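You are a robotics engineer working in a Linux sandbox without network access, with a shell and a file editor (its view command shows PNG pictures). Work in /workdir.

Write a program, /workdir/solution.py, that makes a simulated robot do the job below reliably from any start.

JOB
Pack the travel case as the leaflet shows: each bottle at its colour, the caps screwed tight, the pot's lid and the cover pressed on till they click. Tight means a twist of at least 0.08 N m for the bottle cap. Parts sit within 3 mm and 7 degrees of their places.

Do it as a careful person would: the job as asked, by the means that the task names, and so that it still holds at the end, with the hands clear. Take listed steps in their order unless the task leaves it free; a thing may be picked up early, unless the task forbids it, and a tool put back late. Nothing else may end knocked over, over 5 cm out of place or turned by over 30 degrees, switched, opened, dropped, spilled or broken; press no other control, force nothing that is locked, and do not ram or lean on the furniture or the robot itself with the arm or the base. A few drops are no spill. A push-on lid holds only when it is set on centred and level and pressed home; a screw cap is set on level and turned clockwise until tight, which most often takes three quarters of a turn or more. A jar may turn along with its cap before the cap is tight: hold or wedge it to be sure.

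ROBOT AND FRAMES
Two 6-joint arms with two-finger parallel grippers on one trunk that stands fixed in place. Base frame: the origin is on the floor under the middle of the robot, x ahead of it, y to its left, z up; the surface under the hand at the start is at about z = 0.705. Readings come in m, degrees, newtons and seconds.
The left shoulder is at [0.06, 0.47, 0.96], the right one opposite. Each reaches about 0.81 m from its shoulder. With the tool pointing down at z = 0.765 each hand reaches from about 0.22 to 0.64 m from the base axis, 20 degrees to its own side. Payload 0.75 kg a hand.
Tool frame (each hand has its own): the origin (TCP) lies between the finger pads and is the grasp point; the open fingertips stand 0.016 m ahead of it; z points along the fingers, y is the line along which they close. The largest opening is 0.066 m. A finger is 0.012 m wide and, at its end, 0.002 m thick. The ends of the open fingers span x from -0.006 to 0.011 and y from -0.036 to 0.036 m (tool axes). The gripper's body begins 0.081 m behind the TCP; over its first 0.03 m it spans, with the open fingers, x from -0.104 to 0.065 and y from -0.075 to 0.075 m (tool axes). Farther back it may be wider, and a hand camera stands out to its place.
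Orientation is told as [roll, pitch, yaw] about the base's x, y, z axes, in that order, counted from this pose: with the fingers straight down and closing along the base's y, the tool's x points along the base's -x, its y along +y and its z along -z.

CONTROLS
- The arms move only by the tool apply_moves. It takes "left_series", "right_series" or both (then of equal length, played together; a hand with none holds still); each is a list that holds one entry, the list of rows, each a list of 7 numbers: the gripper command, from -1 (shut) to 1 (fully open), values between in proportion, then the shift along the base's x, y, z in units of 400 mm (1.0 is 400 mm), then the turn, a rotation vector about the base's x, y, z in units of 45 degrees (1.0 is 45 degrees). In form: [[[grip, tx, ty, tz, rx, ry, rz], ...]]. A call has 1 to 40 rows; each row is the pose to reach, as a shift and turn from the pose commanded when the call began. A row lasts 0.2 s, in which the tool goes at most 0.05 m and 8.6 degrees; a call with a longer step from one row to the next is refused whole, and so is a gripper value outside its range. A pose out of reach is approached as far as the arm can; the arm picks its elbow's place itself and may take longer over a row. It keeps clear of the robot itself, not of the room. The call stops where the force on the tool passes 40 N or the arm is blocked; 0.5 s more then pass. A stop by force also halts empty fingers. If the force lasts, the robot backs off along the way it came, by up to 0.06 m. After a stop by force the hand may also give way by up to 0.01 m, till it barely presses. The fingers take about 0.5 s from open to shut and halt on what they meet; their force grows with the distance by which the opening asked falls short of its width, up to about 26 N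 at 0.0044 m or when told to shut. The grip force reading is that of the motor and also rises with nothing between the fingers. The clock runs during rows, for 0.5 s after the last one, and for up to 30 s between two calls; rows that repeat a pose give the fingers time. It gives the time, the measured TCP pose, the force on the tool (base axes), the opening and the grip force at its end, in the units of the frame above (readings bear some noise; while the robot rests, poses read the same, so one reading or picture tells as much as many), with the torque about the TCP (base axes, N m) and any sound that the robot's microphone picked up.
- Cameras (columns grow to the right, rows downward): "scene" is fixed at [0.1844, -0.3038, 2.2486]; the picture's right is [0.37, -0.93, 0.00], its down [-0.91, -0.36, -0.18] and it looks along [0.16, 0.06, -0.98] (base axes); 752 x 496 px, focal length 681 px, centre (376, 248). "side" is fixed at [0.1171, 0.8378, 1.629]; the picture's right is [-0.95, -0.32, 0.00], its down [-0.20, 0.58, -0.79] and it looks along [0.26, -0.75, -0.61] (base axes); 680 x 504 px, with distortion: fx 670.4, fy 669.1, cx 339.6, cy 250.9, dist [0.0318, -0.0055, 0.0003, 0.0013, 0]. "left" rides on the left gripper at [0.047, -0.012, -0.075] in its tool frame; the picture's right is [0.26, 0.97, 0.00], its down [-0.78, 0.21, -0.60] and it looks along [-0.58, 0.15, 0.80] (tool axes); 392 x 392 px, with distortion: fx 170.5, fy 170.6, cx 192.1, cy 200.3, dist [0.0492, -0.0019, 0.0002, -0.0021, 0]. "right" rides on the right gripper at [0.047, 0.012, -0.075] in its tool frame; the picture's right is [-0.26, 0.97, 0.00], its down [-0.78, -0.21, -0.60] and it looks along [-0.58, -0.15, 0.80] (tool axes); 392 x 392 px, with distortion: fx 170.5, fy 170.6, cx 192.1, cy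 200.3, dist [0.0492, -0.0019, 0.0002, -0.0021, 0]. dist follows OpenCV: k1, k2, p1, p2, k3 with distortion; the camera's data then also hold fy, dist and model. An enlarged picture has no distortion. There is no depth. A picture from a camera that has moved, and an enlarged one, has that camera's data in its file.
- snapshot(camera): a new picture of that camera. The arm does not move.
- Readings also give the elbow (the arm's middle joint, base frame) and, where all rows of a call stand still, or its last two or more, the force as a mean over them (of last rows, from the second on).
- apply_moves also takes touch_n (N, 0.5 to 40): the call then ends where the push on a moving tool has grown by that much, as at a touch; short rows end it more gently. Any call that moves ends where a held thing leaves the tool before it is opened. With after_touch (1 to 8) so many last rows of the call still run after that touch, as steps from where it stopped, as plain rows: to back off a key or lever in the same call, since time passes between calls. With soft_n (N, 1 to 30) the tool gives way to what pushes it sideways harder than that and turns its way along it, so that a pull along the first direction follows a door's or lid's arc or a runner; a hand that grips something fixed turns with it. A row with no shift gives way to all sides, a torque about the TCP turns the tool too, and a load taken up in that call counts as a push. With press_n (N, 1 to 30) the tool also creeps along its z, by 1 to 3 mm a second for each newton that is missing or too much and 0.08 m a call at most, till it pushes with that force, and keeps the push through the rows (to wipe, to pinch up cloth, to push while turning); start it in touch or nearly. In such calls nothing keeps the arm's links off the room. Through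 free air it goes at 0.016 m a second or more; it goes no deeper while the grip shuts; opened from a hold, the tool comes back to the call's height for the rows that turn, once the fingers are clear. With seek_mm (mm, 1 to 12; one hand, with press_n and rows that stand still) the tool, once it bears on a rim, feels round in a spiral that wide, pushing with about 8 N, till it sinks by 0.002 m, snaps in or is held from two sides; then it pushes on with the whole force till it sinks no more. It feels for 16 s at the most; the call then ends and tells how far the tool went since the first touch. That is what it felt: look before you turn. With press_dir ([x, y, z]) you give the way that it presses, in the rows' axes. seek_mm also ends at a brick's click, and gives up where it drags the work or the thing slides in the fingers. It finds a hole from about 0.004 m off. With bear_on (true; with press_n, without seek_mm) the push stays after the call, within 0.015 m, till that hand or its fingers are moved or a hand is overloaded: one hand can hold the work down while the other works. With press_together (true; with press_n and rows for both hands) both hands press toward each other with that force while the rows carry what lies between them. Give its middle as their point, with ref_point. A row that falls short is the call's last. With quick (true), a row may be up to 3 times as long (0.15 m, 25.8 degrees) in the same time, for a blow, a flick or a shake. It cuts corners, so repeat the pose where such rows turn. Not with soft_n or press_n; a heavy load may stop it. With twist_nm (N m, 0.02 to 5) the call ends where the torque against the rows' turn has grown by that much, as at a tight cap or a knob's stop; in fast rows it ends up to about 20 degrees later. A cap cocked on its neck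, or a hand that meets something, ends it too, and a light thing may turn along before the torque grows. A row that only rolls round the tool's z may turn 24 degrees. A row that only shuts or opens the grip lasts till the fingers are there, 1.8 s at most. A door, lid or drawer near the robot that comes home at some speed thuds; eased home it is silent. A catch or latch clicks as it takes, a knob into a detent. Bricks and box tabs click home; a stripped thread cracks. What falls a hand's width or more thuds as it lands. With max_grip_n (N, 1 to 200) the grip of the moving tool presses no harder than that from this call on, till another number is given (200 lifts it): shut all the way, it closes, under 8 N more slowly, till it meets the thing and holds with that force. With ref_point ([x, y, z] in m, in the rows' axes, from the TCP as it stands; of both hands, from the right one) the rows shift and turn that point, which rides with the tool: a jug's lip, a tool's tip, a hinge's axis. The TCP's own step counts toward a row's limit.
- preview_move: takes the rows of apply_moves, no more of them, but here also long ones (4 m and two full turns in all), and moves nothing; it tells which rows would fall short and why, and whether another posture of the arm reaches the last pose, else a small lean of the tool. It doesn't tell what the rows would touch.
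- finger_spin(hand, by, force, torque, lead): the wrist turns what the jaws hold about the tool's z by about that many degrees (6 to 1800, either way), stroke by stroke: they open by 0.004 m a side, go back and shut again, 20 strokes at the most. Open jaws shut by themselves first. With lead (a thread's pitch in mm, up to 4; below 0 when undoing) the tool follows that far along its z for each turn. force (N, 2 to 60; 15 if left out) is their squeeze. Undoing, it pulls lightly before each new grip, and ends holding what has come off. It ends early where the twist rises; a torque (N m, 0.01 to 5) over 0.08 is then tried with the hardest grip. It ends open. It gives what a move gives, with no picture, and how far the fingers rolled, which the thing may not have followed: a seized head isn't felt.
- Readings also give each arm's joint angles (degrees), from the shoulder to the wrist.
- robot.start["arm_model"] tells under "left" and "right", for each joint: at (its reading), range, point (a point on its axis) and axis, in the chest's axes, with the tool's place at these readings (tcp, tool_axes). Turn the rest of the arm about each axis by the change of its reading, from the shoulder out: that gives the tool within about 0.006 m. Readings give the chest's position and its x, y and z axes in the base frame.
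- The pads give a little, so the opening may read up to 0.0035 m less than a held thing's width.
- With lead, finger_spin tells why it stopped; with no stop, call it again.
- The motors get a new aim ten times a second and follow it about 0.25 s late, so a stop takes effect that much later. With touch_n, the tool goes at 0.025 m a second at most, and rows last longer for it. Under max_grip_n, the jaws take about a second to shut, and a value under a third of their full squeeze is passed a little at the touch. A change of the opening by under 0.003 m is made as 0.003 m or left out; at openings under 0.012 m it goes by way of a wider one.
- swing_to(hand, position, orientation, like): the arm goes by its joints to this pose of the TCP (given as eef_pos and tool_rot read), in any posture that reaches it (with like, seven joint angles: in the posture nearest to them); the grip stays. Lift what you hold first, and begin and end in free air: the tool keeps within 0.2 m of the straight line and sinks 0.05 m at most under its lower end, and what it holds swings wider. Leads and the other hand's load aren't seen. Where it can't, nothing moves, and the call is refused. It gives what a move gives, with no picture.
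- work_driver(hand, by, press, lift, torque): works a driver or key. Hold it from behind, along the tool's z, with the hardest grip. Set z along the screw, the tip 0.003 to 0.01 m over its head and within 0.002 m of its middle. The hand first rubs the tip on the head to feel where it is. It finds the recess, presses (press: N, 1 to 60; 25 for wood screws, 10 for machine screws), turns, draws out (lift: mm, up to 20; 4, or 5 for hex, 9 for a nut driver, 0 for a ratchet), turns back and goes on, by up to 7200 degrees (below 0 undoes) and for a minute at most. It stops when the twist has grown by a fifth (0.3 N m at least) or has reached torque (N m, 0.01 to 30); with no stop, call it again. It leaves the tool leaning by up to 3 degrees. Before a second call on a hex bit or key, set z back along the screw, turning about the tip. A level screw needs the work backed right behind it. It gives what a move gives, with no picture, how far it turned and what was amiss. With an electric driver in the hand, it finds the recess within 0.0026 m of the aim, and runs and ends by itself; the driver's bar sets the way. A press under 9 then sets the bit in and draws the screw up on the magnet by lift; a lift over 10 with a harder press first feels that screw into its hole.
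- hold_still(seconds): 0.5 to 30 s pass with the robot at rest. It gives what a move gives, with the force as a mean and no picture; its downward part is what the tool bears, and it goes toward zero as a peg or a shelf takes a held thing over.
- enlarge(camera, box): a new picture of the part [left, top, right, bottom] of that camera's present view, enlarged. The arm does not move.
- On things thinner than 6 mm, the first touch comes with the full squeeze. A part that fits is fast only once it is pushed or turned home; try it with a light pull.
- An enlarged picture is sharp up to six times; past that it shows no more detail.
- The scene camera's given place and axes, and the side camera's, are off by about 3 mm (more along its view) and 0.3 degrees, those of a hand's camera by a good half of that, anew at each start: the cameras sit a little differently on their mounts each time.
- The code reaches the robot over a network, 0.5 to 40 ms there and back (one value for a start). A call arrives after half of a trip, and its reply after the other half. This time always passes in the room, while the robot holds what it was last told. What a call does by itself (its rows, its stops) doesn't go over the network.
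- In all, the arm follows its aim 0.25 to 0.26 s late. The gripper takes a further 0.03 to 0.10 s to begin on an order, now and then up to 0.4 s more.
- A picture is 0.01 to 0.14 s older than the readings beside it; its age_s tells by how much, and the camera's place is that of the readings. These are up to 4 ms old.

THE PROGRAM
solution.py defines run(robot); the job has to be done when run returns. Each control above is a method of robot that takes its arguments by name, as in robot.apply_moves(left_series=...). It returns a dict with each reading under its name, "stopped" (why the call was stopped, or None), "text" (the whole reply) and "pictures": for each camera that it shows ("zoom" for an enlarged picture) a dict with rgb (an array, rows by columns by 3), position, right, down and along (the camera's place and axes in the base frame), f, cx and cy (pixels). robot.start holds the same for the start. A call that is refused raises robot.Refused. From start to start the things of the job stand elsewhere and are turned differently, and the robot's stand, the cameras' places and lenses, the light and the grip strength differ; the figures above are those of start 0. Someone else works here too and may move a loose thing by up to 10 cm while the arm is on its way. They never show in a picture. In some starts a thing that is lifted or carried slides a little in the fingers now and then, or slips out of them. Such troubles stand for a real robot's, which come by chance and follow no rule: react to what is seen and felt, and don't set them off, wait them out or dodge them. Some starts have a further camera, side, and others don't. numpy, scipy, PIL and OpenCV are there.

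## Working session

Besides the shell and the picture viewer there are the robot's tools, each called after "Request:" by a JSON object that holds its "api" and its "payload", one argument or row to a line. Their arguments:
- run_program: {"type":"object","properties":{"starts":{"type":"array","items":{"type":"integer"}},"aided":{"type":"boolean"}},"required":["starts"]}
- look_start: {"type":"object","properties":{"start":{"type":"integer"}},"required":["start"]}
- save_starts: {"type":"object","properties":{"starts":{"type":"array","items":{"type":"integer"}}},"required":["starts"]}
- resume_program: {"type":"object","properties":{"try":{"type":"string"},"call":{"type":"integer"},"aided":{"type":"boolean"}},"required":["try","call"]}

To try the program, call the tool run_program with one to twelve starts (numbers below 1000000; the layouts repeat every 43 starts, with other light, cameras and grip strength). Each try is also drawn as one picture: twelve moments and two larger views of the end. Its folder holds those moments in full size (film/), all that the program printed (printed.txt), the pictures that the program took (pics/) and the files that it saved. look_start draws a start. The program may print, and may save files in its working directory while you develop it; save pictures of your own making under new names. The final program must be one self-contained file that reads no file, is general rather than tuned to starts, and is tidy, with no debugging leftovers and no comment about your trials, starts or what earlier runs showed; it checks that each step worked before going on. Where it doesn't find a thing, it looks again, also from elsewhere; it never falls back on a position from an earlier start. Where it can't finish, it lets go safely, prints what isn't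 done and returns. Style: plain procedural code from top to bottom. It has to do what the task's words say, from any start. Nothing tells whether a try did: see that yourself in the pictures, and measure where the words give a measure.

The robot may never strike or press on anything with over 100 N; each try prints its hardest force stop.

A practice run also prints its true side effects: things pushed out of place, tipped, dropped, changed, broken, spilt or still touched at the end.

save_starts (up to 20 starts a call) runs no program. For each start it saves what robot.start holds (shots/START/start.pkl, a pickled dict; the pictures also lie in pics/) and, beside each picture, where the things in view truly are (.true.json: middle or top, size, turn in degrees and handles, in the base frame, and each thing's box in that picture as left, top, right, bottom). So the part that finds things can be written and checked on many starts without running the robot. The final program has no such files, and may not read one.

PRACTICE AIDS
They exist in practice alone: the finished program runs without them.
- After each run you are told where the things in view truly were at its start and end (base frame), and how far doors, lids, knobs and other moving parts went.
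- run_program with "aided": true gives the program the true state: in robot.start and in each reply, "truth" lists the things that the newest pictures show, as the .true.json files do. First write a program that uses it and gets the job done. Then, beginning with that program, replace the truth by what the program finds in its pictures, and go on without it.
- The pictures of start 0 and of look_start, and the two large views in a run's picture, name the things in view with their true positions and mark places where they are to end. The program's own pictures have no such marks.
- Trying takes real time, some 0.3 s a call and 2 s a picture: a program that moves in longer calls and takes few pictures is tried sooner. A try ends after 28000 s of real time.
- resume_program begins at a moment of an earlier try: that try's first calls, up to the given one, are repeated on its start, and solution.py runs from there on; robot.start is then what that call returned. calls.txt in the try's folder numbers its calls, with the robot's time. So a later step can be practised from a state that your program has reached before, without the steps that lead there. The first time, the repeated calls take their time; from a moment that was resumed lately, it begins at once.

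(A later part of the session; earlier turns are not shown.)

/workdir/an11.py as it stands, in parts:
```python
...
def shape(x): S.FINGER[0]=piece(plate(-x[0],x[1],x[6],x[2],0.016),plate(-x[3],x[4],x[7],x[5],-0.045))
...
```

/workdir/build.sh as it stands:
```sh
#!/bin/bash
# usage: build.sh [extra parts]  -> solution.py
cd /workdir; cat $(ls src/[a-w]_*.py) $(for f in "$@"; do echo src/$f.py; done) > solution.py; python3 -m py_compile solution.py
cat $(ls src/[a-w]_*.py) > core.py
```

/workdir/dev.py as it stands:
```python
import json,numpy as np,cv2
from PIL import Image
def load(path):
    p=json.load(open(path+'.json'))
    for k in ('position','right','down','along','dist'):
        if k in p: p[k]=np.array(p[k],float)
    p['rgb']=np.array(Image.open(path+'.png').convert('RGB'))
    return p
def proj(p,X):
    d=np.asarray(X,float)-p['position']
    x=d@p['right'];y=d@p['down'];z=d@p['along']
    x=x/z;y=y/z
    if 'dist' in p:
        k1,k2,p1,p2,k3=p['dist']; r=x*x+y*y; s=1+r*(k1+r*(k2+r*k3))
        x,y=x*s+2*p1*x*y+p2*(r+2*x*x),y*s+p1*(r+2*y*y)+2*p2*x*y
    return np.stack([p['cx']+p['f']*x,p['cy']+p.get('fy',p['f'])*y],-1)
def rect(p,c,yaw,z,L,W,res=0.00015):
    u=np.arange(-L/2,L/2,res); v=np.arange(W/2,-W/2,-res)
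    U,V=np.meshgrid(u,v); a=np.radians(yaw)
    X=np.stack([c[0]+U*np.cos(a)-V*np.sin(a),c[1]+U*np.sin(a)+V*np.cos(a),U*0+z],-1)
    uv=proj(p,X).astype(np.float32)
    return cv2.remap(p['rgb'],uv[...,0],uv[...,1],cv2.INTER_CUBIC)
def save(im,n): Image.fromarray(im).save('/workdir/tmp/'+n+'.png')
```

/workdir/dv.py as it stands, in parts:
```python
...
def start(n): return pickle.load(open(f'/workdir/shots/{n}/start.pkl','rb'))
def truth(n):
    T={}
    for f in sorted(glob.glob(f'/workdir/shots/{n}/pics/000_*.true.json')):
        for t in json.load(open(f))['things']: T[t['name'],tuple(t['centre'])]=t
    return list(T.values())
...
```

```bash
cd /workdir; cat src/e_route.py src/w_main.py src/x_dev.py src/x_exp4.py dv.py
```

```text
# ---------------------------------------------------------------- keeping clear

DECK = new_thing("deck", None, [0, 0, 0.835], np.eye(3))


def hand_points(arm, q, width):
    """Points on the surface of the hand and along the underside of the forearm."""
    p, R = tool(arm, q)
    blade = FINGER_SKIN + [0, width / 2, 0]
    places = chain(arm, q)[3]
    forearm = np.linspace(places[2], places[3], 10) - 0.04 * UP
    return np.vstack([np.vstack([blade, blade * [1, -1, 1], PALM_SKIN]) @ R.T + p, forearm])


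def clearance(points, obstacles, floor=True):
    """The least room round the points, up to 0.04 m. The table and the board may be neared a little more."""
    room = min(0.04, points[:, 2].min() - TABLE_Z + 0.004) if floor else 0.04
    for thing in obstacles:
        if thing.kind == "board" and not floor:
            continue
        corners = corners_of(thing, 0.04)
        near = points[((points > corners.min(0)) & (points < corners.max(0))).all(1)]
        if len(near):
            room = min(room, distance(thing, near).min() + {"board": 0.004, "leaflet": -0.006}.get(thing.kind, 0))
    return room


def held_pose(arm, q=None):
    p, R = tool(arm, q)
    return moved(arm.held, p + R @ arm.hold[0], R @ arm.hold[1])


def room_at(arm, q):
    """The room round the hand, as it is now, and round what it holds."""
    points = hand_points(arm, q, arm.width)
    if arm.held:
        points = np.vstack([points, placed(held_pose(arm, q), SKINS[arm.held.kind])])
    return clearance(points, [DECK, *others_than(arm.held)])


def joint_steps(q0, q1):
    return list(np.linspace(q0, q1, int(abs(q1 - q0).max() / 0.12) + 2)[1:])


def way_up(arm, q, height):
    """The way straight up to a height; at the end of its reach the hand also draws in."""
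    p, R = tool(arm, q)
    inward = (arm.shoulder - p) * [1, 1, 0]
    for draw in (0, 0.02, 0.05, 0.1):
        way = line(arm, (p, R), (p + max(height - p[2], 0) * UP + draw * inward / norm(inward), R), 0.025)
        if way:
            return way
    return [q]


def travel(arm, goal):
    """Moves through free air to these joint readings, as low as there is room."""
    regain_track(arm)
    start = arm.goal
    needed = min(0.018, room_at(arm, start) - 0.002, room_at(arm, goal) - 0.002)
    top = max(tool(arm, start)[0][2], tool(arm, goal)[0][2])
    for height in [0, top] + [z for z in (0.84, 0.88, 0.92, 0.97, 1.04, 1.12) if z > top]:
        rise, fall = [start] + way_up(arm, start, height), way_up(arm, goal, height)[::-1] + [goal]
        for stops in ([], [np.r_[fall[0][:3], rise[-1][3:]]], [np.r_[rise[-1][:3], fall[0][3:]]]):
            stops = [rise[-1], *stops, fall[0]]
            way = rise[1:] + [q for pair in zip(stops, stops[1:]) for q in joint_steps(*pair)] + fall[1:]
            if all(room_at(arm, q) > needed for q in way):
                if abs(goal - start)[:3].max() > 0.2:
                    arm.trim = np.zeros(6)
                way = [q for last, q in zip([start] + way, way) if abs(q - last).max() > 1e-6] or [goal]
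                if not follow(arm, way):
                    raise Trouble(f"the {arm.name} arm was stopped on its way")
                return
    raise Trouble(f"no free way for the {arm.name} arm")


def glide(arm, p, R, pace=0.012, **options):
    """Moves the tool straight to a pose."""
    way = line(arm, tool(arm, arm.goal), (p, R), pace * 0.8)
    if way is None:
        raise Trouble(f"out of reach of the {arm.name} arm")
    return follow(arm, way, **options)


def rise(arm, height, pace=0.012):
    p, R = tool(arm, arm.goal)
    return glide(arm, p + height * UP, R, pace)


def park(arm):
    """Draws the arm back to where it hides nothing from the fixed cameras."""
    R = about(2, 0.4 * arm.side)
    travel(arm, joints(arm, arm.shoulder + R @ [0.25, 0, 0.19], R @ DOWN))


def look_down(arm, place, yaw, lean=0.0, height=0.95):
    """Takes the hand over a place, or as near to it as it reaches, its camera facing along the yaw."""
    out = (place - arm.shoulder) * [1, 1, 0]
    p = (arm.shoulder + out * min(1, 0.54 / norm(out))) * [1, 1, 0] + height * UP
    q = joints(arm, p, about(2, yaw) @ about(1, lean) @ DOWN)
    if q is None or room_at(arm, q) < 0.03:
        return False
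    travel(arm, q)
    return True


def calibrate(arm):
    """Looks at the board from several sides until the hand's true pose is known."""
    board, good = world.things["board"], 0
    for x, y, yaw, lean in ((-0.1, 0.12, 0, 0), (-0.06, 0, 70, 0), (0, 0.16, -80, 10), (0.08, 0.08, -160, 0),
                            (-0.12, 0.02, -30, -12), (0, 0.1, 30, 0), (-0.05, 0.1, -110, 0), (0, 0, 0, 10)):
        if not look_down(arm, board.p + [x, y * arm.side, 0], np.radians(yaw) * arm.side, np.radians(lean), 0.95):
            continue
        if not arm.mount_known:
            views = []
            for opening in (0.03, FULL_OPEN):
                set_opening(arm, opening)
                p, R = tool(arm)
                views.append(close_up(arm.name, p + plate(-0.02, 0.02, -0.048, 0.048, 0) @ R.T))
            arm.mount_known = calibrate_mount(arm, views)
        things = [thing for thing in world.things.values() if thing.kind not in ("cover", "leaflet")]
        good += arm.mount_known and calibrate_joints(arm, snapshot(arm.name), things)
        if good == 5:
            break
    if good < 3:
        raise Trouble(f"the {arm.name} arm could not be calibrated")


def wake(robot):
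    world.robot, world.things = robot, {}
    world.arms = {name: Record(name=name, side=side, shoulder=np.array([0.06, 0.47 * side, 0.96]),
                               signs=np.array([-side, 1, 1, -side, 1, -side]), error=np.zeros(12),
                               spread=ERROR_SPREAD, mount_known=False, opening=FULL_OPEN, held=None)
                  for name, side in (("left", 1), ("right", -1))}
    take_reading(robot.start)
    world.cameras = {name: view_from(picture, world.arms.get(name)) for name, picture in robot.start["pictures"].items()}
    for arm in world.arms.values():
        lose_track(arm)

import pickle
np.set_printoptions(precision=1,suppress=True,linewidth=190)
KINDS={'travel case':('case','blue',.015),'pink travel bottle':('bottle','pink',.039),'yellow travel bottle':('bottle','yellow',.039),'green travel bottle':('bottle','green',.039),
 'travel cream pot':('pot','white',.018),'guest soap':('soap','purple',.028),'bottle cap':('cap','white',.009),'pot lid':('lid','orange',.0065),'clear case cover':('cover','clear',.048),'travel kit board':('board','dark',-.003),'travel case leaflet':('leaflet','clear',.133)}
LOG=open('log.txt','w')
def log(*a): print(*a,file=LOG,flush=True)
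def dump(name,view,things,others=()):
    k=2 if view.image.shape[1]<400 else 1
    im=cv2.resize((255*(view.image/255)**0.6).astype(np.uint8),None,fx=k,fy=k,interpolation=cv2.INTER_CUBIC)
    for t in things:
        for corners,col in outlines(t):
            P,N=contour(view,corners); ok=in_sight(view,P,[b for b in [*things,*others,*view.fingers] if b is not t and b.kind not in('board','case')])
            if ok.any():
                for u,o in zip(project(view,P[ok]),find_edges(view,P[ok],N[ok],col,3)): cv2.circle(im,tuple(((u+.5)*k-.5).round().astype(int)),k-1,(0,255,0) if abs(o)<1.2 else (255,0,0),-1)
    cv2.putText(im,name,(5,20),0,0.7,(255,255,0),2); dump.n=getattr(dump,'n',0)+1; cv2.imwrite('d%02d_%s.jpg'%(dump.n,name),im[...,::-1])
def state(arm,tag):
    r=world.reading; p,R=tool(arm); h=arm.name
    extra={k:v for k,v in r.items() if not k.startswith(('left','right','chest','time','pictures','truth','text')) and v}
    log('%-10s'%tag,'t%.0f'%r['time_s'],'z%.1f'%((p[2]-BOARD_Z)*1000),'miss',miss(arm)[:3]*1000,np.degrees(miss(arm)[3:]),'F',np.array(r[h+'_wrist_force']).round().astype(int),'Mz',r[h+'_moment'][2],'w%.1f'%(arm.width*1000),'g%.0f'%r[h+'_grip_force'],extra or '')
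def aided_map(robot):
    r=robot.snapshot(camera='scene'); view=view_from(r['pictures']['scene']); n=0
    for t in r['truth']:
        if t['name'] not in KINDS: continue
        k,c,h=KINDS[t['name']]; R=about(2,np.radians(t['yaw']))
        if t['tilt']>60: R=R@about(0,np.pi/2)
        name=c if k=='bottle' else k
        if k=='cap': n+=1; name='cap%d'%n
        world.things[name]=new_thing(k,c,np.array(t['centre'])-R[:,2]*h,R)
    T=[t for t in world.things.values() if t.kind not in('cover','leaflet')]; b=world.things['board'].p
    fit=align([view],T,b,spread_of([.015,.015,1e-5],[.001,.001,1]),(8,5,3,2))
    for k,t in world.things.items(): world.things[k]=shifted(t,fit.twist,b)
    for k,t in world.things.items():
        if k=='leaflet': continue
        v=close_up('scene',corners_of(t,0.01)); t2,share=refit(v,t,spread_of([.005,.005,1e-5],[.001,.001,2 if k in('board','case','soap','cover') else .001]),0.004,others_than(t))
        log(k,(t2.p-t.p)*1000,round(share,2)); t.p,t.R=t2.p,t2.R
def save_state(): pickle.dump((world.arms,world.things),open('/tmp/none','wb')) if 0 else pickle.dump((world.arms,world.things),open('state_%d.pkl'%world.reading['time_s'],'wb'))
def look_at(arm,t,tag,spin=.001,doubt=0.005,margin=0.012):
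    v=close_up(arm.name,corners_of(t,margin)); oth=others_than(t,arm.held)+([held_pose(arm)] if arm.held else [])
    t2,share=refit(v,t,spread_of([.008,.008,.0005],[.05,.05,spin]),doubt,oth)
    log('look',tag,(t2.p-t.p)*1000,'%.1f'%np.degrees(turn_between(t.R,t2.R)[2]),round(share,2)); t.p,t.R=t2.p,t2.R; dump(tag,v,[t],oth)
def look_held(arm,tag):
    t=held_pose(arm); p,R=tool(arm); v=close_up(arm.name,corners_of(t,0.006))
    t2,share=refit(v,t,spread_of([.003,.001,.003],[3,5,.001],R),0.004,[])
    log('held',tag,'was',arm.hold[0]*1000,'now',(t2.p-p)@R*1000,'axis',np.degrees(t2.R[:,2]@R)[:2],round(share,2)); arm.hold=((t2.p-p)@R,R.T@t2.R); dump(tag,v,[t2])
def pick(arm,t,height,yaw,opening,up,tag,spin=.001):
    R=about(2,np.radians(yaw))@DOWN; set_opening(arm,opening)
    travel(arm,joints(arm,t.p+(height+up)*UP,R)); look_at(arm,t,tag,spin)
    if spin>0.1:
        d=(np.arctan2(t.R[1,0],t.R[0,0])-np.radians(yaw)+np.pi/4)%(np.pi/2)-np.pi/4; R=about(2,d)@R
    glide(arm,t.p+(height+up*0.7)*UP,R); glide(arm,t.p+height*UP,R); settle(arm); state(arm,'at')
    set_opening(arm,0); state(arm,'shut'); p,R=tool(arm); arm.held=t; arm.hold=((t.p-p)@R*[1,0,1],R.T@t.R); look_held(arm,tag+'_shut')
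    rise(arm,up); state(arm,'lifted'); look_held(arm,tag+'_up')
def tool_for(arm,p,yaw):
    R=about(2,np.radians(yaw))@DOWN; ax=R@arm.hold[1][:,2]; R=turn(np.cross(ax,UP))@R
    return p-R@arm.hold[0],R
def let_go(arm,opening,up):
    t=held_pose(arm); arm.held.p,arm.held.R=t.p,t.R; arm.held=None; set_opening(arm,opening); state(arm,'open'); rise(arm,up)
def seat(colour,z): return placed(world.things['case'],np.array([PLACES[colour],0,z]))
def run(robot):
    wake(robot); L,Rr=world.arms['left'],world.arms['right']; T=world.things
    for a in (L,Rr): park(a)
    aided_map(robot)
    for a in (Rr,L):
        calibrate(a); log(a.name,np.degrees(a.error[:6]),a.error[6:]*1000,world.reading['time_s'])
        if a is Rr: park(a)
    save_state(); a=L
    for c in ('pink','yellow','green'):
        pick(a,T[c],0.058,-90,0.055,0.06,c)
        travel(a,joints(a,*tool_for(a,seat(c,0.06),-90))); look_held(a,c+'_over'); look_at(a,T['case'],'case',1)
        glide(a,*tool_for(a,seat(c,0.035),-90)); settle(a,ahead=0.05); state(a,'over')
        for z in (0.027,0.019,0.011,0.005,0.0,-0.005):
            glide(a,*tool_for(a,seat(c,z),-90),0.004); state(a,'z%d'%(z*1000))
        log('foot',(held_pose(a).p-seat(c,0))*1000); let_go(a,0.042,0.06); look_at(a,T[c],c+'_in')
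    save_state()
    pick(a,T['cap2'],0.019,-45,0.045,0.05,'cap')
    travel(a,joints(a,*tool_for(a,T['pink'].p+0.10*UP,-45))); look_held(a,'cap_over'); look_at(a,T['pink'],'neck')
    glide(a,*tool_for(a,T['pink'].p+0.083*UP,-45)); settle(a,ahead=0.015); state(a,'over')
    for z in (0.078,0.074,0.070,0.066,0.062):
        glide(a,*tool_for(a,T['pink'].p+z*UP,-45),0.004); state(a,'z%d'%(z*1000))
    log('foot',(held_pose(a).p-T['pink'].p)*1000); look_held(a,'cap_on'); save_state()
    p,R=tool(a,a.goal)
    for k in range(12):
        glide(a,p-0.0002*k*UP,about(2,-np.radians(15*(k+1)))@R); state(a,'turn%d'%k)
    look_held(a,'cap_turned'); let_go(a,0.034,0.05); look_at(a,T['pink'],'end'); save_state()
"""development helpers"""
import pickle,json,glob,numpy as np,cv2,time,sys
import core as S
from core import *
from dev import save
np.set_printoptions(precision=2,suppress=True,linewidth=190)
class Fake:
    def __init__(s,start): s.start=start
def start(n): return pickle.load(open(f'/workdir/shots/{n}/start.pkl','rb'))
def truth(n):
    T={}
    for f in sorted(glob.glob(f'/workdir/shots/{n}/pics/000_*.true.json')):
        for t in json.load(open(f))['things']: T[t['name'],tuple(t['centre'])]=t
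    return list(T.values())
KINDS={'travel case':('case','blue',.015),'pink travel bottle':('bottle','pink',.039),'yellow travel bottle':('bottle','yellow',.039),'green travel bottle':('bottle','green',.039),
 'travel cream pot':('pot','white',.018),'guest soap':('soap','purple',.028),'bottle cap':('cap','white',.009),'pot lid':('lid','orange',.0065),'clear case cover':('cover','clear',.048),'travel kit board':('board','dark',-.003)}
def true_things(T,upright_only=False):
    out=[]
    for t in T:
        if t['name'] not in KINDS: continue
        k,c,h=KINDS[t['name']]; R=about(2,np.radians(t['yaw']))
        if t['tilt']>60:
            if upright_only: continue
            R=R@about(0,np.pi/2)
        out.append(new_thing(k,c,np.array(t['centre'])-R[:,2]*h,R))
    return out
def draw(view,things,k=2,gamma=0.6,edges=0,others=()):
    im=cv2.resize((255*(view.image/255)**gamma).astype(np.uint8),None,fx=k,fy=k,interpolation=cv2.INTER_CUBIC)
    for t in things:
        for corners,col in outlines(t):
            P,N=contour(view,corners); ok=in_sight(view,P,[] if t.kind=='finger' else [b for b in [*things,*others,*view.fingers] if b is not t and b.kind not in('board','case')])
            if not ok.any(): continue
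            P,N=P[ok],N[ok]; uv=project(view,P); off=find_edges(view,P,N,col,edges) if edges else np.zeros(len(P))
            for u,o in zip(uv,off): cv2.circle(im,tuple(((u+.5)*k-.5).round().astype(int)),1 if k>1 else 0,(0,255,0) if abs(o)<1.2 else (255,0,0),-1)
    return im
def tile(ims,n):
    ims=list(ims); ims+=[ims[0]*0]*(-len(ims)%n)
    return np.vstack([np.hstack(ims[i:i+n]) for i in range(0,len(ims),n)])
```

```bash
cd /workdir; python3 - <<'E'
import re
s=open('src/x_dev.py').read()
s=s.replace("for t in r['truth']:\n","for t in robot.start['truth']:\n")
open('src/x_dev.py','w').write(s)
import pickle
d=pickle.load(open('shots/5/start.pkl','rb'))
print(d.keys())
E
./build.sh x_dev x_exp4; ls runs/014*; python3 -c "
import dv
for t in dv.truth(5): print({k:v for k,v in t.items() if k!='box'})
"
```

```text
dict_keys(['stopped', 'text', 'time_s', 'left_eef_pos', 'left_tool_rot', 'left_wrist_force', 'left_moment', 'left_width', 'left_grip_force', 'left_joint angles', 'left_elbow', 'right_eef_pos', 'right_tool_rot', 'right_wrist_force', 'right_moment', 'right_width', 'right_grip_force', 'right_joint angles', 'right_elbow', 'chest position', 'chest axes', 'pictures', 'arm_model'])
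calls.txt
film
film.png
log.txt
pics
printed.txt
solution.py
{'name': 'travel case', 'centre': [0.409, 0.054, 0.726], 'size': [0.208, 0.056, 0.03], 'yaw': -92.0, 'tilt': 0, 'foot_top_z': [0.711, 0.741]}
{'name': 'pink travel bottle', 'centre': [0.472, 0.282, 0.75], 'size': [0.032, 0.032, 0.078], 'yaw': -65.0, 'tilt': 0, 'foot_top_z': [0.711, 0.789]}
{'name': 'yellow travel bottle', 'centre': [0.509, 0.203, 0.75], 'size': [0.032, 0.032, 0.078], 'yaw': 26.0, 'tilt': 0, 'foot_top_z': [0.711, 0.789]}
{'name': 'green travel bottle', 'centre': [0.364, 0.224, 0.75], 'size': [0.032, 0.032, 0.078], 'yaw': 73.0, 'tilt': 0, 'foot_top_z': [0.711, 0.789]}
{'name': 'travel cream pot', 'centre': [0.268, 0.024, 0.729], 'size': [0.038, 0.038, 0.036], 'yaw': -130.0, 'tilt': 0, 'foot_top_z': [0.711, 0.746]}
{'name': 'guest soap', 'centre': [0.346, -0.175, 0.739], 'size': [0.022, 0.036, 0.056], 'yaw': -120.0, 'tilt': 0, 'foot_top_z': [0.711, 0.767]}
{'name': 'bottle cap', 'centre': [0.273, 0.078, 0.72], 'size': [0.025, 0.025, 0.018], 'yaw': 1.0, 'tilt': 0, 'foot_top_z': [0.711, 0.729]}
{'name': 'bottle cap', 'centre': [0.298, 0.202, 0.72], 'size': [0.025, 0.025, 0.018], 'yaw': 61.0, 'tilt': 0, 'foot_top_z': [0.711, 0.729]}
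{'name': 'bottle cap', 'centre': [0.273, 0.26, 0.72], 'size': [0.025, 0.025, 0.018], 'yaw': 27.0, 'tilt': 0, 'foot_top_z': [0.711, 0.729]}
{'name': 'pot lid', 'centre': [0.267, -0.145, 0.717], 'size': [0.038, 0.038, 0.013], 'yaw': 42.0, 'tilt': 0, 'foot_top_z': [0.711, 0.724]}
{'name': 'clear case cover', 'centre': [0.517, -0.085, 0.759], 'size': [0.208, 0.056, 0.096], 'yaw': -92.0, 'tilt': 0, 'foot_top_z': [0.711, 0.807]}
{'name': 'travel kit board', 'centre': [0.404, 0.055, 0.708], 'size': [0.52, 0.32, 0.006], 'yaw': -92.0, 'tilt': 0, 'foot_top_z': [0.705, 0.711]}
{'name': 'travel case leaflet', 'centre': [0.392, -0.458, 0.838], 'size': [0.42, 0.193, 0.265], 'yaw': -110.0, 'tilt': 0, 'foot_top_z': [0.705, 0.97]}
```

Request:
{"api": "run_program", "payload": {
  "starts": [5],
  "aided": true
}}

```text
start 5: the program crashed; ended at 183 s after 157 calls; force stops 0; side effects: tc cap2 is still touched; picture: runs/015_start5/film.png
truly, at the start (base frame, m): travel case middle [0.409, 0.054, 0.726], turned -92.0 degrees; pink travel bottle middle [0.472, 0.282, 0.75], turned -65.0 degrees; yellow travel bottle middle [0.509, 0.203, 0.75], turned 26.0 degrees; green travel bottle middle [0.364, 0.224, 0.75], turned 73.0 degrees; travel cream pot middle [0.268, 0.024, 0.729], turned -130.0 degrees; guest soap middle [0.346, -0.175, 0.739], turned -120.0 degrees; bottle cap middle [0.273, 0.078, 0.72], turned 1.0 degrees; bottle cap middle [0.298, 0.202, 0.72], turned 61.0 degrees; bottle cap middle [0.273, 0.26, 0.72], turned 27.0 degrees; pot lid middle [0.267, -0.145, 0.717], turned 42.0 degrees; clear case cover middle [0.517, -0.085, 0.759], turned -92.0 degrees; travel kit board middle [0.404, 0.055, 0.708], turned -92.0 degrees; travel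 case leaflet middle [0.392, -0.458, 0.838], turned -110.0 degrees
truly, at the end (base frame, m): travel case middle [0.412, 0.052, 0.726], turned -93.0 degrees; pink travel bottle middle [0.416, 0.13, 0.757], turned -73.0 degrees; yellow travel bottle middle [0.414, 0.093, 0.756], turned 25.0 degrees; green travel bottle middle [0.412, 0.055, 0.756], turned 72.0 degrees; travel cream pot middle [0.268, 0.024, 0.729], turned -130.0 degrees; guest soap middle [0.346, -0.175, 0.739], turned -120.0 degrees; bottle cap middle [0.273, 0.078, 0.72], turned 1.0 degrees; bottle cap middle [0.416, 0.129, 0.797], turned -105.0 degrees; bottle cap middle [0.273, 0.26, 0.72], turned 27.0 degrees; pot lid middle [0.267, -0.145, 0.717], turned 42.0 degrees; clear case cover middle [0.517, -0.085, 0.759], turned -92.0 degrees; travel kit board middle [0.404, 0.055, 0.708], turned -92.0 degrees; travel case leaflet middle [0.392, -0.458, 0.838], turned -110.0 degrees; cotton wipe middle [0.69, -0.183, 0.707], its own corners [[0.649, -0.233, 0.706], [0.714, -0.24, 0.708], [0.73, -0.133, 0.706], [0.665, -0.126, 0.707]], 100% lying open
Traceback (most recent call last):
  File "solution.py", line 822, in run
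    glide(a,p-0.0002*k*UP,about(2,-np.radians(15*(k+1)))@R); state(a,'turn%d'%k)
    ~~~~~^^^^^^^^^^^^^^^^^^^^^^^^^^^^^^^^^^^^^^^^^^^^^^^^^^
  File "solution.py", line 681, in glide
    raise Trouble(f"out of reach of the {arm.name} arm")
<run_path>.Trouble: out of reach of the left arm
```

```bash
cd /workdir/runs/015_start5; cat log.txt; ls
```

```text
case [-0.2  0.6  0. ] 0.88
pink [-0.5  1.3 -0. ] 0.82
yellow [-0.4  0.6 -0. ] 0.79
green [-0.1  1.1 -0. ] 0.78
pot [-0.8 -0.1  0. ] 0.66
soap [ 0.  -0.8 -0. ] 0.85
cap1 [-0.7 -0.3 -0. ] 1.0
cap2 [-0.   0.2 -0. ] 0.96
cap3 [-0.9  0.3 -0. ] 0.95
lid [ 0.1 -0.6 -0. ] 0.82
cover [-0.3 -0.1 -0. ] 0.94
board [ 0.1 -0.2  0. ] 0.84
right [ 0.6  0.2  0.1 -1.7 -0.4  2. ] [ 2.9  2.8 -0.1  0.5 -0.6 -1.6] 37.6
left [-0.4 -0.1  0.2  2.1 -1.4  1.9] [-1.6 -1.1  0.1 -1.8  0.8 -1.5] 69.5
look pink [-1.4 -2.   0.9] -0.0 0.76
at         t85 z58.7 miss [-0.6  0.4  0.2] [ 0.  -0.1  0. ] F [-7  3  1] Mz 0.01 w55.1 g0 
shut       t86 z58.8 miss [-0.9  0.5  0.1] [-0.1 -0.   0. ] F [-2  2  3] Mz 0.0 w30.4 g33 
held pink_shut was [ 0.4 -0.  57.9] now [ 0.1 -0.7 57.7] axis [ 0.9 -0.5] 0.64
lifted     t88 z120.8 miss [-0.7  1.3 -2. ] [ 0.1  0.4 -0.2] F [ 0  0 -7] Mz -0.01 w30.4 g33 
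held pink_up was [ 0.1 -0.7 57.7] now [-0.  -0.7 57.5] axis [ 0.8 -0.5] 0.64
held pink_over was [-0.  -0.7 57.5] now [ 0.1 -1.1 57.5] axis [ 0.8 -0.5] 0.69
look case [-1.8 -1.   0.7] -0.5 0.87
over       t92 z93.2 miss [-0.2  0.2 -0.1] [0.  0.1 0.4] F [2 0 3] Mz -0.04 w30.4 g33 
z27        t93 z86.5 miss [-0.6  0.9 -1.4] [ 0.2  0.2 -0. ] F [1 0 5] Mz -0.02 w30.4 g33 
z19        t94 z86.0 miss [-0.8  0.9 -8.9] [ 0.2  0.3 -0. ] F [-3  4 16] Mz -0.02 w30.4 g33 
z11        t95 z70.7 miss [-0.3  0.8 -1.6] [ 0.1  0.2 -0. ] F [ 2 -1  2] Mz -0.03 w30.4 g33 
z5         t96 z65.5 miss [-0.3  0.5 -2.3] [ 0.2  0.2 -0. ] F [ 2 -2  4] Mz -0.04 w30.4 g33 
z0         t97 z65.1 miss [-0.7  0.8 -7. ] [ 0.3  0.4 -0. ] F [-1  2 10] Mz -0.05 w30.4 g33 
z-5        t98 z64.7 miss [ -0.9   1.1 -11.5] [ 0.4  0.4 -0. ] F [-8 10 18] Mz 0.0 w30.4 g33 
foot [ 1.3 -1.5  6.5]
open       t99 z52.8 miss [ 1.6 -0.9  0.3] [-0.3 -0.3  0. ] F [-3  4  3] Mz 0.0 w42.4 g0 
look pink_in [0.3 0.4 0.7] 0.0 0.54
look yellow [-1.  -1.6  1.1] -0.0 0.78
at         t107 z59.2 miss [ 0.  -0.1 -0. ] [-0.1 -0.   0.1] F [-4  2  3] Mz -0.04 w55.4 g0 
shut       t109 z58.1 miss [ 0.  -0.   1.1] [-0.1 -0.2  0.1] F [-10   6   1] Mz 0.03 w30.4 g33 
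held yellow_shut was [-0.2  0.  56.9] now [-0.5 -0.  56.1] axis [ 1. -1.] 0.64
lifted     t111 z118.6 miss [-0.1  1.   0.5] [ 0.   0.2 -0.1] F [-2  1 -6] Mz -0.02 w30.4 g33 
held yellow_up was [-0.5 -0.  56.1] now [-0.1 -0.4 56.1] axis [ 1. -1.] 0.66
held yellow_over was [-0.1 -0.4 56.1] now [-0.1 -0.4 56.6] axis [ 0.9 -1. ] 0.53
look case [ 1.1 -0.3  0.2] 0.2 0.85
over       t115 z92.6 miss [-0.1  0.5 -0.2] [0.1 0.1 0.1] F [ 1 -2  3] Mz -0.01 w30.4 g33 
z27        t116 z85.9 miss [-1.2 -0.5 -1.5] [ 0.1  0.  -0.1] F [ 0 -1  4] Mz -0.05 w30.4 g33 
z19        t117 z77.5 miss [-1.1 -0.3 -1.1] [ 0.1 -0.  -0.1] F [ 2 -2  2] Mz -0.02 w30.4 g33 
z11        t118 z70.0 miss [-1.4 -0.2 -1.6] [ 0.1 -0.  -0.1] F [ 1 -3  3] Mz 0.01 w30.4 g33 
z5         t119 z63.9 miss [-0.9 -0.8 -1.5] [ 0.1  0.  -0.1] F [ 2 -2  4] Mz 0.02 w30.4 g33 
z0         t120 z64.0 miss [-1.4 -0.1 -6.6] [ 0.3  0.2 -0.1] F [-2  2 11] Mz -0.05 w30.4 g33 
z-5        t121 z63.7 miss [ -1.7   0.3 -11.3] [ 0.4  0.3 -0.1] F [-4  4 17] Mz 0.01 w30.4 g33 
foot [ 2.  -0.7  6.3]
open       t123 z51.1 miss [ 0.2 -2.2  1.3] [-0.3 -0.4 -0.2] F [-4  5  3] Mz 0.04 w42.4 g0 
look yellow_in [-0.3  0.3  0.5] 0.0 0.5
look green [-1.  -1.5  0.4] -0.0 0.79
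at         t132 z58.0 miss [ 0.1 -0.4  0.4] [-0.1  0.1 -0.2] F [ 2 -2  3] Mz 0.01 w55.4 g0 
shut       t133 z57.9 miss [0.4 0.  0.5] [-0.1  0.1 -0. ] F [0 0 7] Mz 0.02 w30.4 g33 
held green_shut was [-0.   0.  57.5] now [-0.3 -0.  56.6] axis [ 0.9 -1. ] 0.68
lifted     t135 z118.5 miss [ 0.9 -0.1 -0.1] [ 0.2  0.1 -0.1] F [ 1  0 -6] Mz 0.0 w30.4 g33 
held green_up was [-0.3 -0.  56.6] now [-0.1 -0.2 56.3] axis [ 1.  -0.9] 0.66
held green_over was [-0.1 -0.2 56.3] now [-0.3 -0.1 56.6] axis [ 0.9 -0.9] 0.64
look case [ 1.2 -0.2  0.3] -0.1 0.84
over       t141 z92.6 miss [-0.1  0.2  0.1] [-0.2 -0.3 -0. ] F [0 0 3] Mz -0.04 w30.4 g33 
z27        t142 z85.9 miss [-1.2 -0.1 -1.2] [-0.1 -0.2 -0.1] F [ 1 -2  4] Mz -0.05 w30.4 g33 
z19        t143 z77.6 miss [-0.8 -0.1 -0.9] [-0.  -0.1 -0.1] F [ 2 -2  3] Mz -0.01 w30.4 g33 
z11        t144 z69.2 miss [-0.9 -0.2 -0.5] [-0.  -0.1 -0.1] F [ 2 -2  2] Mz -0.01 w30.4 g33 
z5         t145 z64.6 miss [-1.  -0.1 -1.9] [ 0.  -0.1 -0.1] F [ 1 -2  6] Mz -0.01 w30.4 g33 
z0         t146 z64.3 miss [-1.2  0.2 -6.6] [ 0.1 -0.  -0.1] F [ 0 -1 13] Mz 0.02 w30.4 g33 
z-5        t147 z64.1 miss [ -1.4   0.4 -11.4] [ 0.2  0.1 -0.1] F [-5  4 17] Mz -0.07 w30.4 g33 
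foot [ 1.4 -0.6  6.4]
open       t148 z53.5 miss [-1.2  0.3 -0.8] [ 0.3  0.1 -0.1] F [ 1 -2  3] Mz -0.01 w42.4 g0 
look green_in [-0.6  0.2  0.6] 0.0 0.6
look cap [ 0.1 -1.1 -0.3] -0.0 0.86
at         t158 z18.9 miss [-0.  -0.  -0.1] [0.2 0.  0. ] F [ 2 -2  3] Mz -0.01 w45.5 g0 
shut       t160 z18.1 miss [ 0.7 -0.9  0.6] [-0.  -0.1 -0. ] F [-2  3  4] Mz 0.02 w23.1 g33 
held cap_shut was [-1.2 -0.  18.4] now [-0.5 -0.4 18. ] axis [ 1.2 -0.8] 0.98
lifted     t162 z70.6 miss [-0.7  0.9 -1.8] [0.3 0.3 0.3] F [ 0 -1 -6] Mz -0.02 w23.1 g33 
held cap_up was [-0.5 -0.4 18. ] now [-0.6 -0.6 18.2] axis [ 1.1 -0.8] 0.91
held cap_over was [-0.6 -0.6 18.2] now [-0.6 -0.4 18.2] axis [ 1.1 -0.9] 0.89
look neck [ 1.7 -0.3  0.2] -0.0 0.65
over       t166 z108.9 miss [-0.1 -0.3  0.4] [0.1 0.  0. ] F [ 1 -1  3] Mz -0.04 w23.1 g33 
z78        t167 z105.1 miss [ 0.1  0.  -0.8] [0.1 0.  0.1] F [ 2 -2  3] Mz -0.08 w23.1 g33 
z74        t168 z100.8 miss [-0.1  0.5 -0.5] [0.1 0.  0.1] F [ 2 -1  3] Mz -0.05 w23.1 g32 
z70        t169 z97.5 miss [-0.2  0.4 -1.2] [0.1 0.1 0.1] F [ 2 -2  3] Mz -0.03 w23.1 g33 
z66        t170 z97.0 miss [-0.7  0.5 -4.7] [0.2 0.2 0.1] F [0 2 9] Mz 0.0 w23.1 g33 
z62        t170 z96.7 miss [-1.6  1.  -8.4] [0.4 0.4 0. ] F [-1  3 15] Mz 0.03 w23.1 g33 
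foot [ 1.7 -1.1 70.4]
held cap_on was [-0.6 -0.4 18.2] now [-0.6 -0.3 18.1] axis [ 0.2 -0.9] 0.92
turn0      t172 z96.8 miss [-1.9  1.6 -8.5] [ 0.8  0.4 -0.3] F [-7  6 10] Mz 0.06 w23.1 g33 
turn1      t173 z96.5 miss [-1.7  2.4 -8.4] [ 0.6  0.6 -0.5] F [-10  10  10] Mz 0.13 w23.1 g34 
turn2      t174 z96.4 miss [-1.7  2.8 -8.4] [ 0.7  0.3 -0.4] F [-8  6 12] Mz 0.08 w23.1 g33 
turn3      t175 z96.2 miss [-1.3  3.3 -8.5] [ 0.8  0.2 -0.6] F [-6  5 12] Mz 0.08 w23.1 g33 
turn4      t176 z96.1 miss [-0.7  3.  -8.5] [ 0.9  0.3 -0.2] F [ 6 -5  3] Mz 0.04 w23.1 g33 
turn5      t177 z95.9 miss [-0.2  2.7 -8.6] [ 0.9  0.5 -0.3] F [ 1 -1  3] Mz 0.03 w23.1 g33 
turn6      t178 z95.7 miss [-0.8  2.5 -8.6] [ 0.8  0.4 -0.2] F [ 5 -4  5] Mz 0.07 w23.1 g33 
turn7      t180 z95.4 miss [-1.1  2.2 -8.5] [0.7 0.4 0.1] F [ 2 -1  4] Mz -0.01 w23.1 g32 
turn8      t181 z95.2 miss [-1.4  2.  -8.5] [ 0.7  0.6 -0.2] F [0 0 2] Mz -0.01 w23.1 g33 
turn9      t182 z95.0 miss [-1.6  2.1 -8.5] [ 0.6  0.6 -0.1] F [2 0 3] Mz 0.02 w23.1 g33 
turn10     t183 z95.1 miss [-1.5  2.5 -8.8] [ 0.4  0.4 -0.3] F [0 0 2] Mz 0.01 w23.1 g33 
calls.txt
d01_pink.jpg
d02_pink_shut.jpg
d03_pink_up.jpg
d04_pink_over.jpg
d05_case.jpg
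d06_pink_in.jpg
d07_yellow.jpg
d08_yellow_shut.jpg
d09_yellow_up.jpg
d10_yellow_over.jpg
d11_case.jpg
d12_yellow_in.jpg
d13_green.jpg
d14_green_shut.jpg
d15_green_up.jpg
d16_green_over.jpg
d17_case.jpg
d18_green_in.jpg
d19_cap.jpg
d20_cap_shut.jpg
d21_cap_up.jpg
d22_cap_over.jpg
d23_neck.jpg
d24_cap_on.jpg
film
film.png
log.txt
pics
printed.txt
solution.py
state_150.pkl
state_170.pkl
state_69.pkl
```

View /workdir/runs/015_start5/film.png

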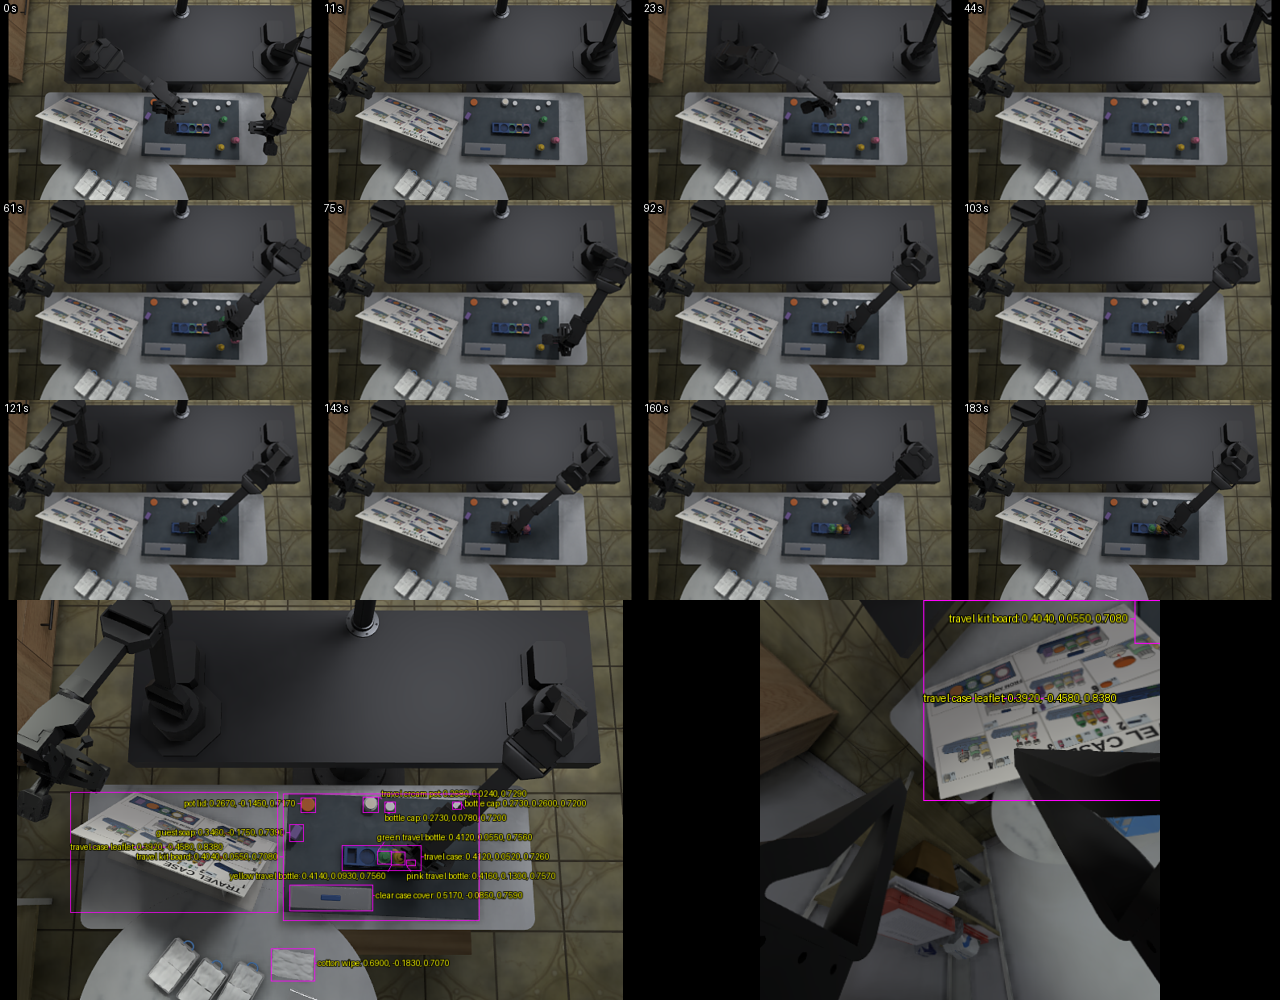

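```bash
cd /workdir; cat > ov.py <<'E'
import sys,glob,cv2,numpy as np
run=sorted(glob.glob(f'runs/{int(sys.argv[1]):03d}_*'))[0]
n=int(sys.argv[2]); size=int(sys.argv[3]); fs=[]
for pat in sys.argv[4:]: fs+=sorted(glob.glob(f'{run}/{pat}'))
ims=[]
for f in fs:
    im=cv2.imread(f); k=size/max(im.shape[:2]); im=cv2.resize(im,None,fx=k,fy=k,interpolation=cv2.INTER_AREA); c=np.zeros((size,size,3),np.uint8); c[:im.shape[0],:im.shape[1]]=im; ims.append(c)
ims+=[ims[0]*0]*(-len(ims)%n)
cv2.imwrite('tmp/a.png',np.vstack([np.hstack(ims[i:i+n]) for i in range(0,len(ims),n)])); print([f.split('/')[-1] for f in fs])
E
python3 ov.py 15 4 440 'd0[12356]*' d17* d18* d19* d20* d22* d23* d24*
```

```text
['d01_pink.jpg', 'd02_pink_shut.jpg', 'd03_pink_up.jpg', 'd05_case.jpg', 'd06_pink_in.jpg', 'd17_case.jpg', 'd18_green_in.jpg', 'd19_cap.jpg', 'd20_cap_shut.jpg', 'd22_cap_over.jpg', 'd23_neck.jpg', 'd24_cap_on.jpg']
```

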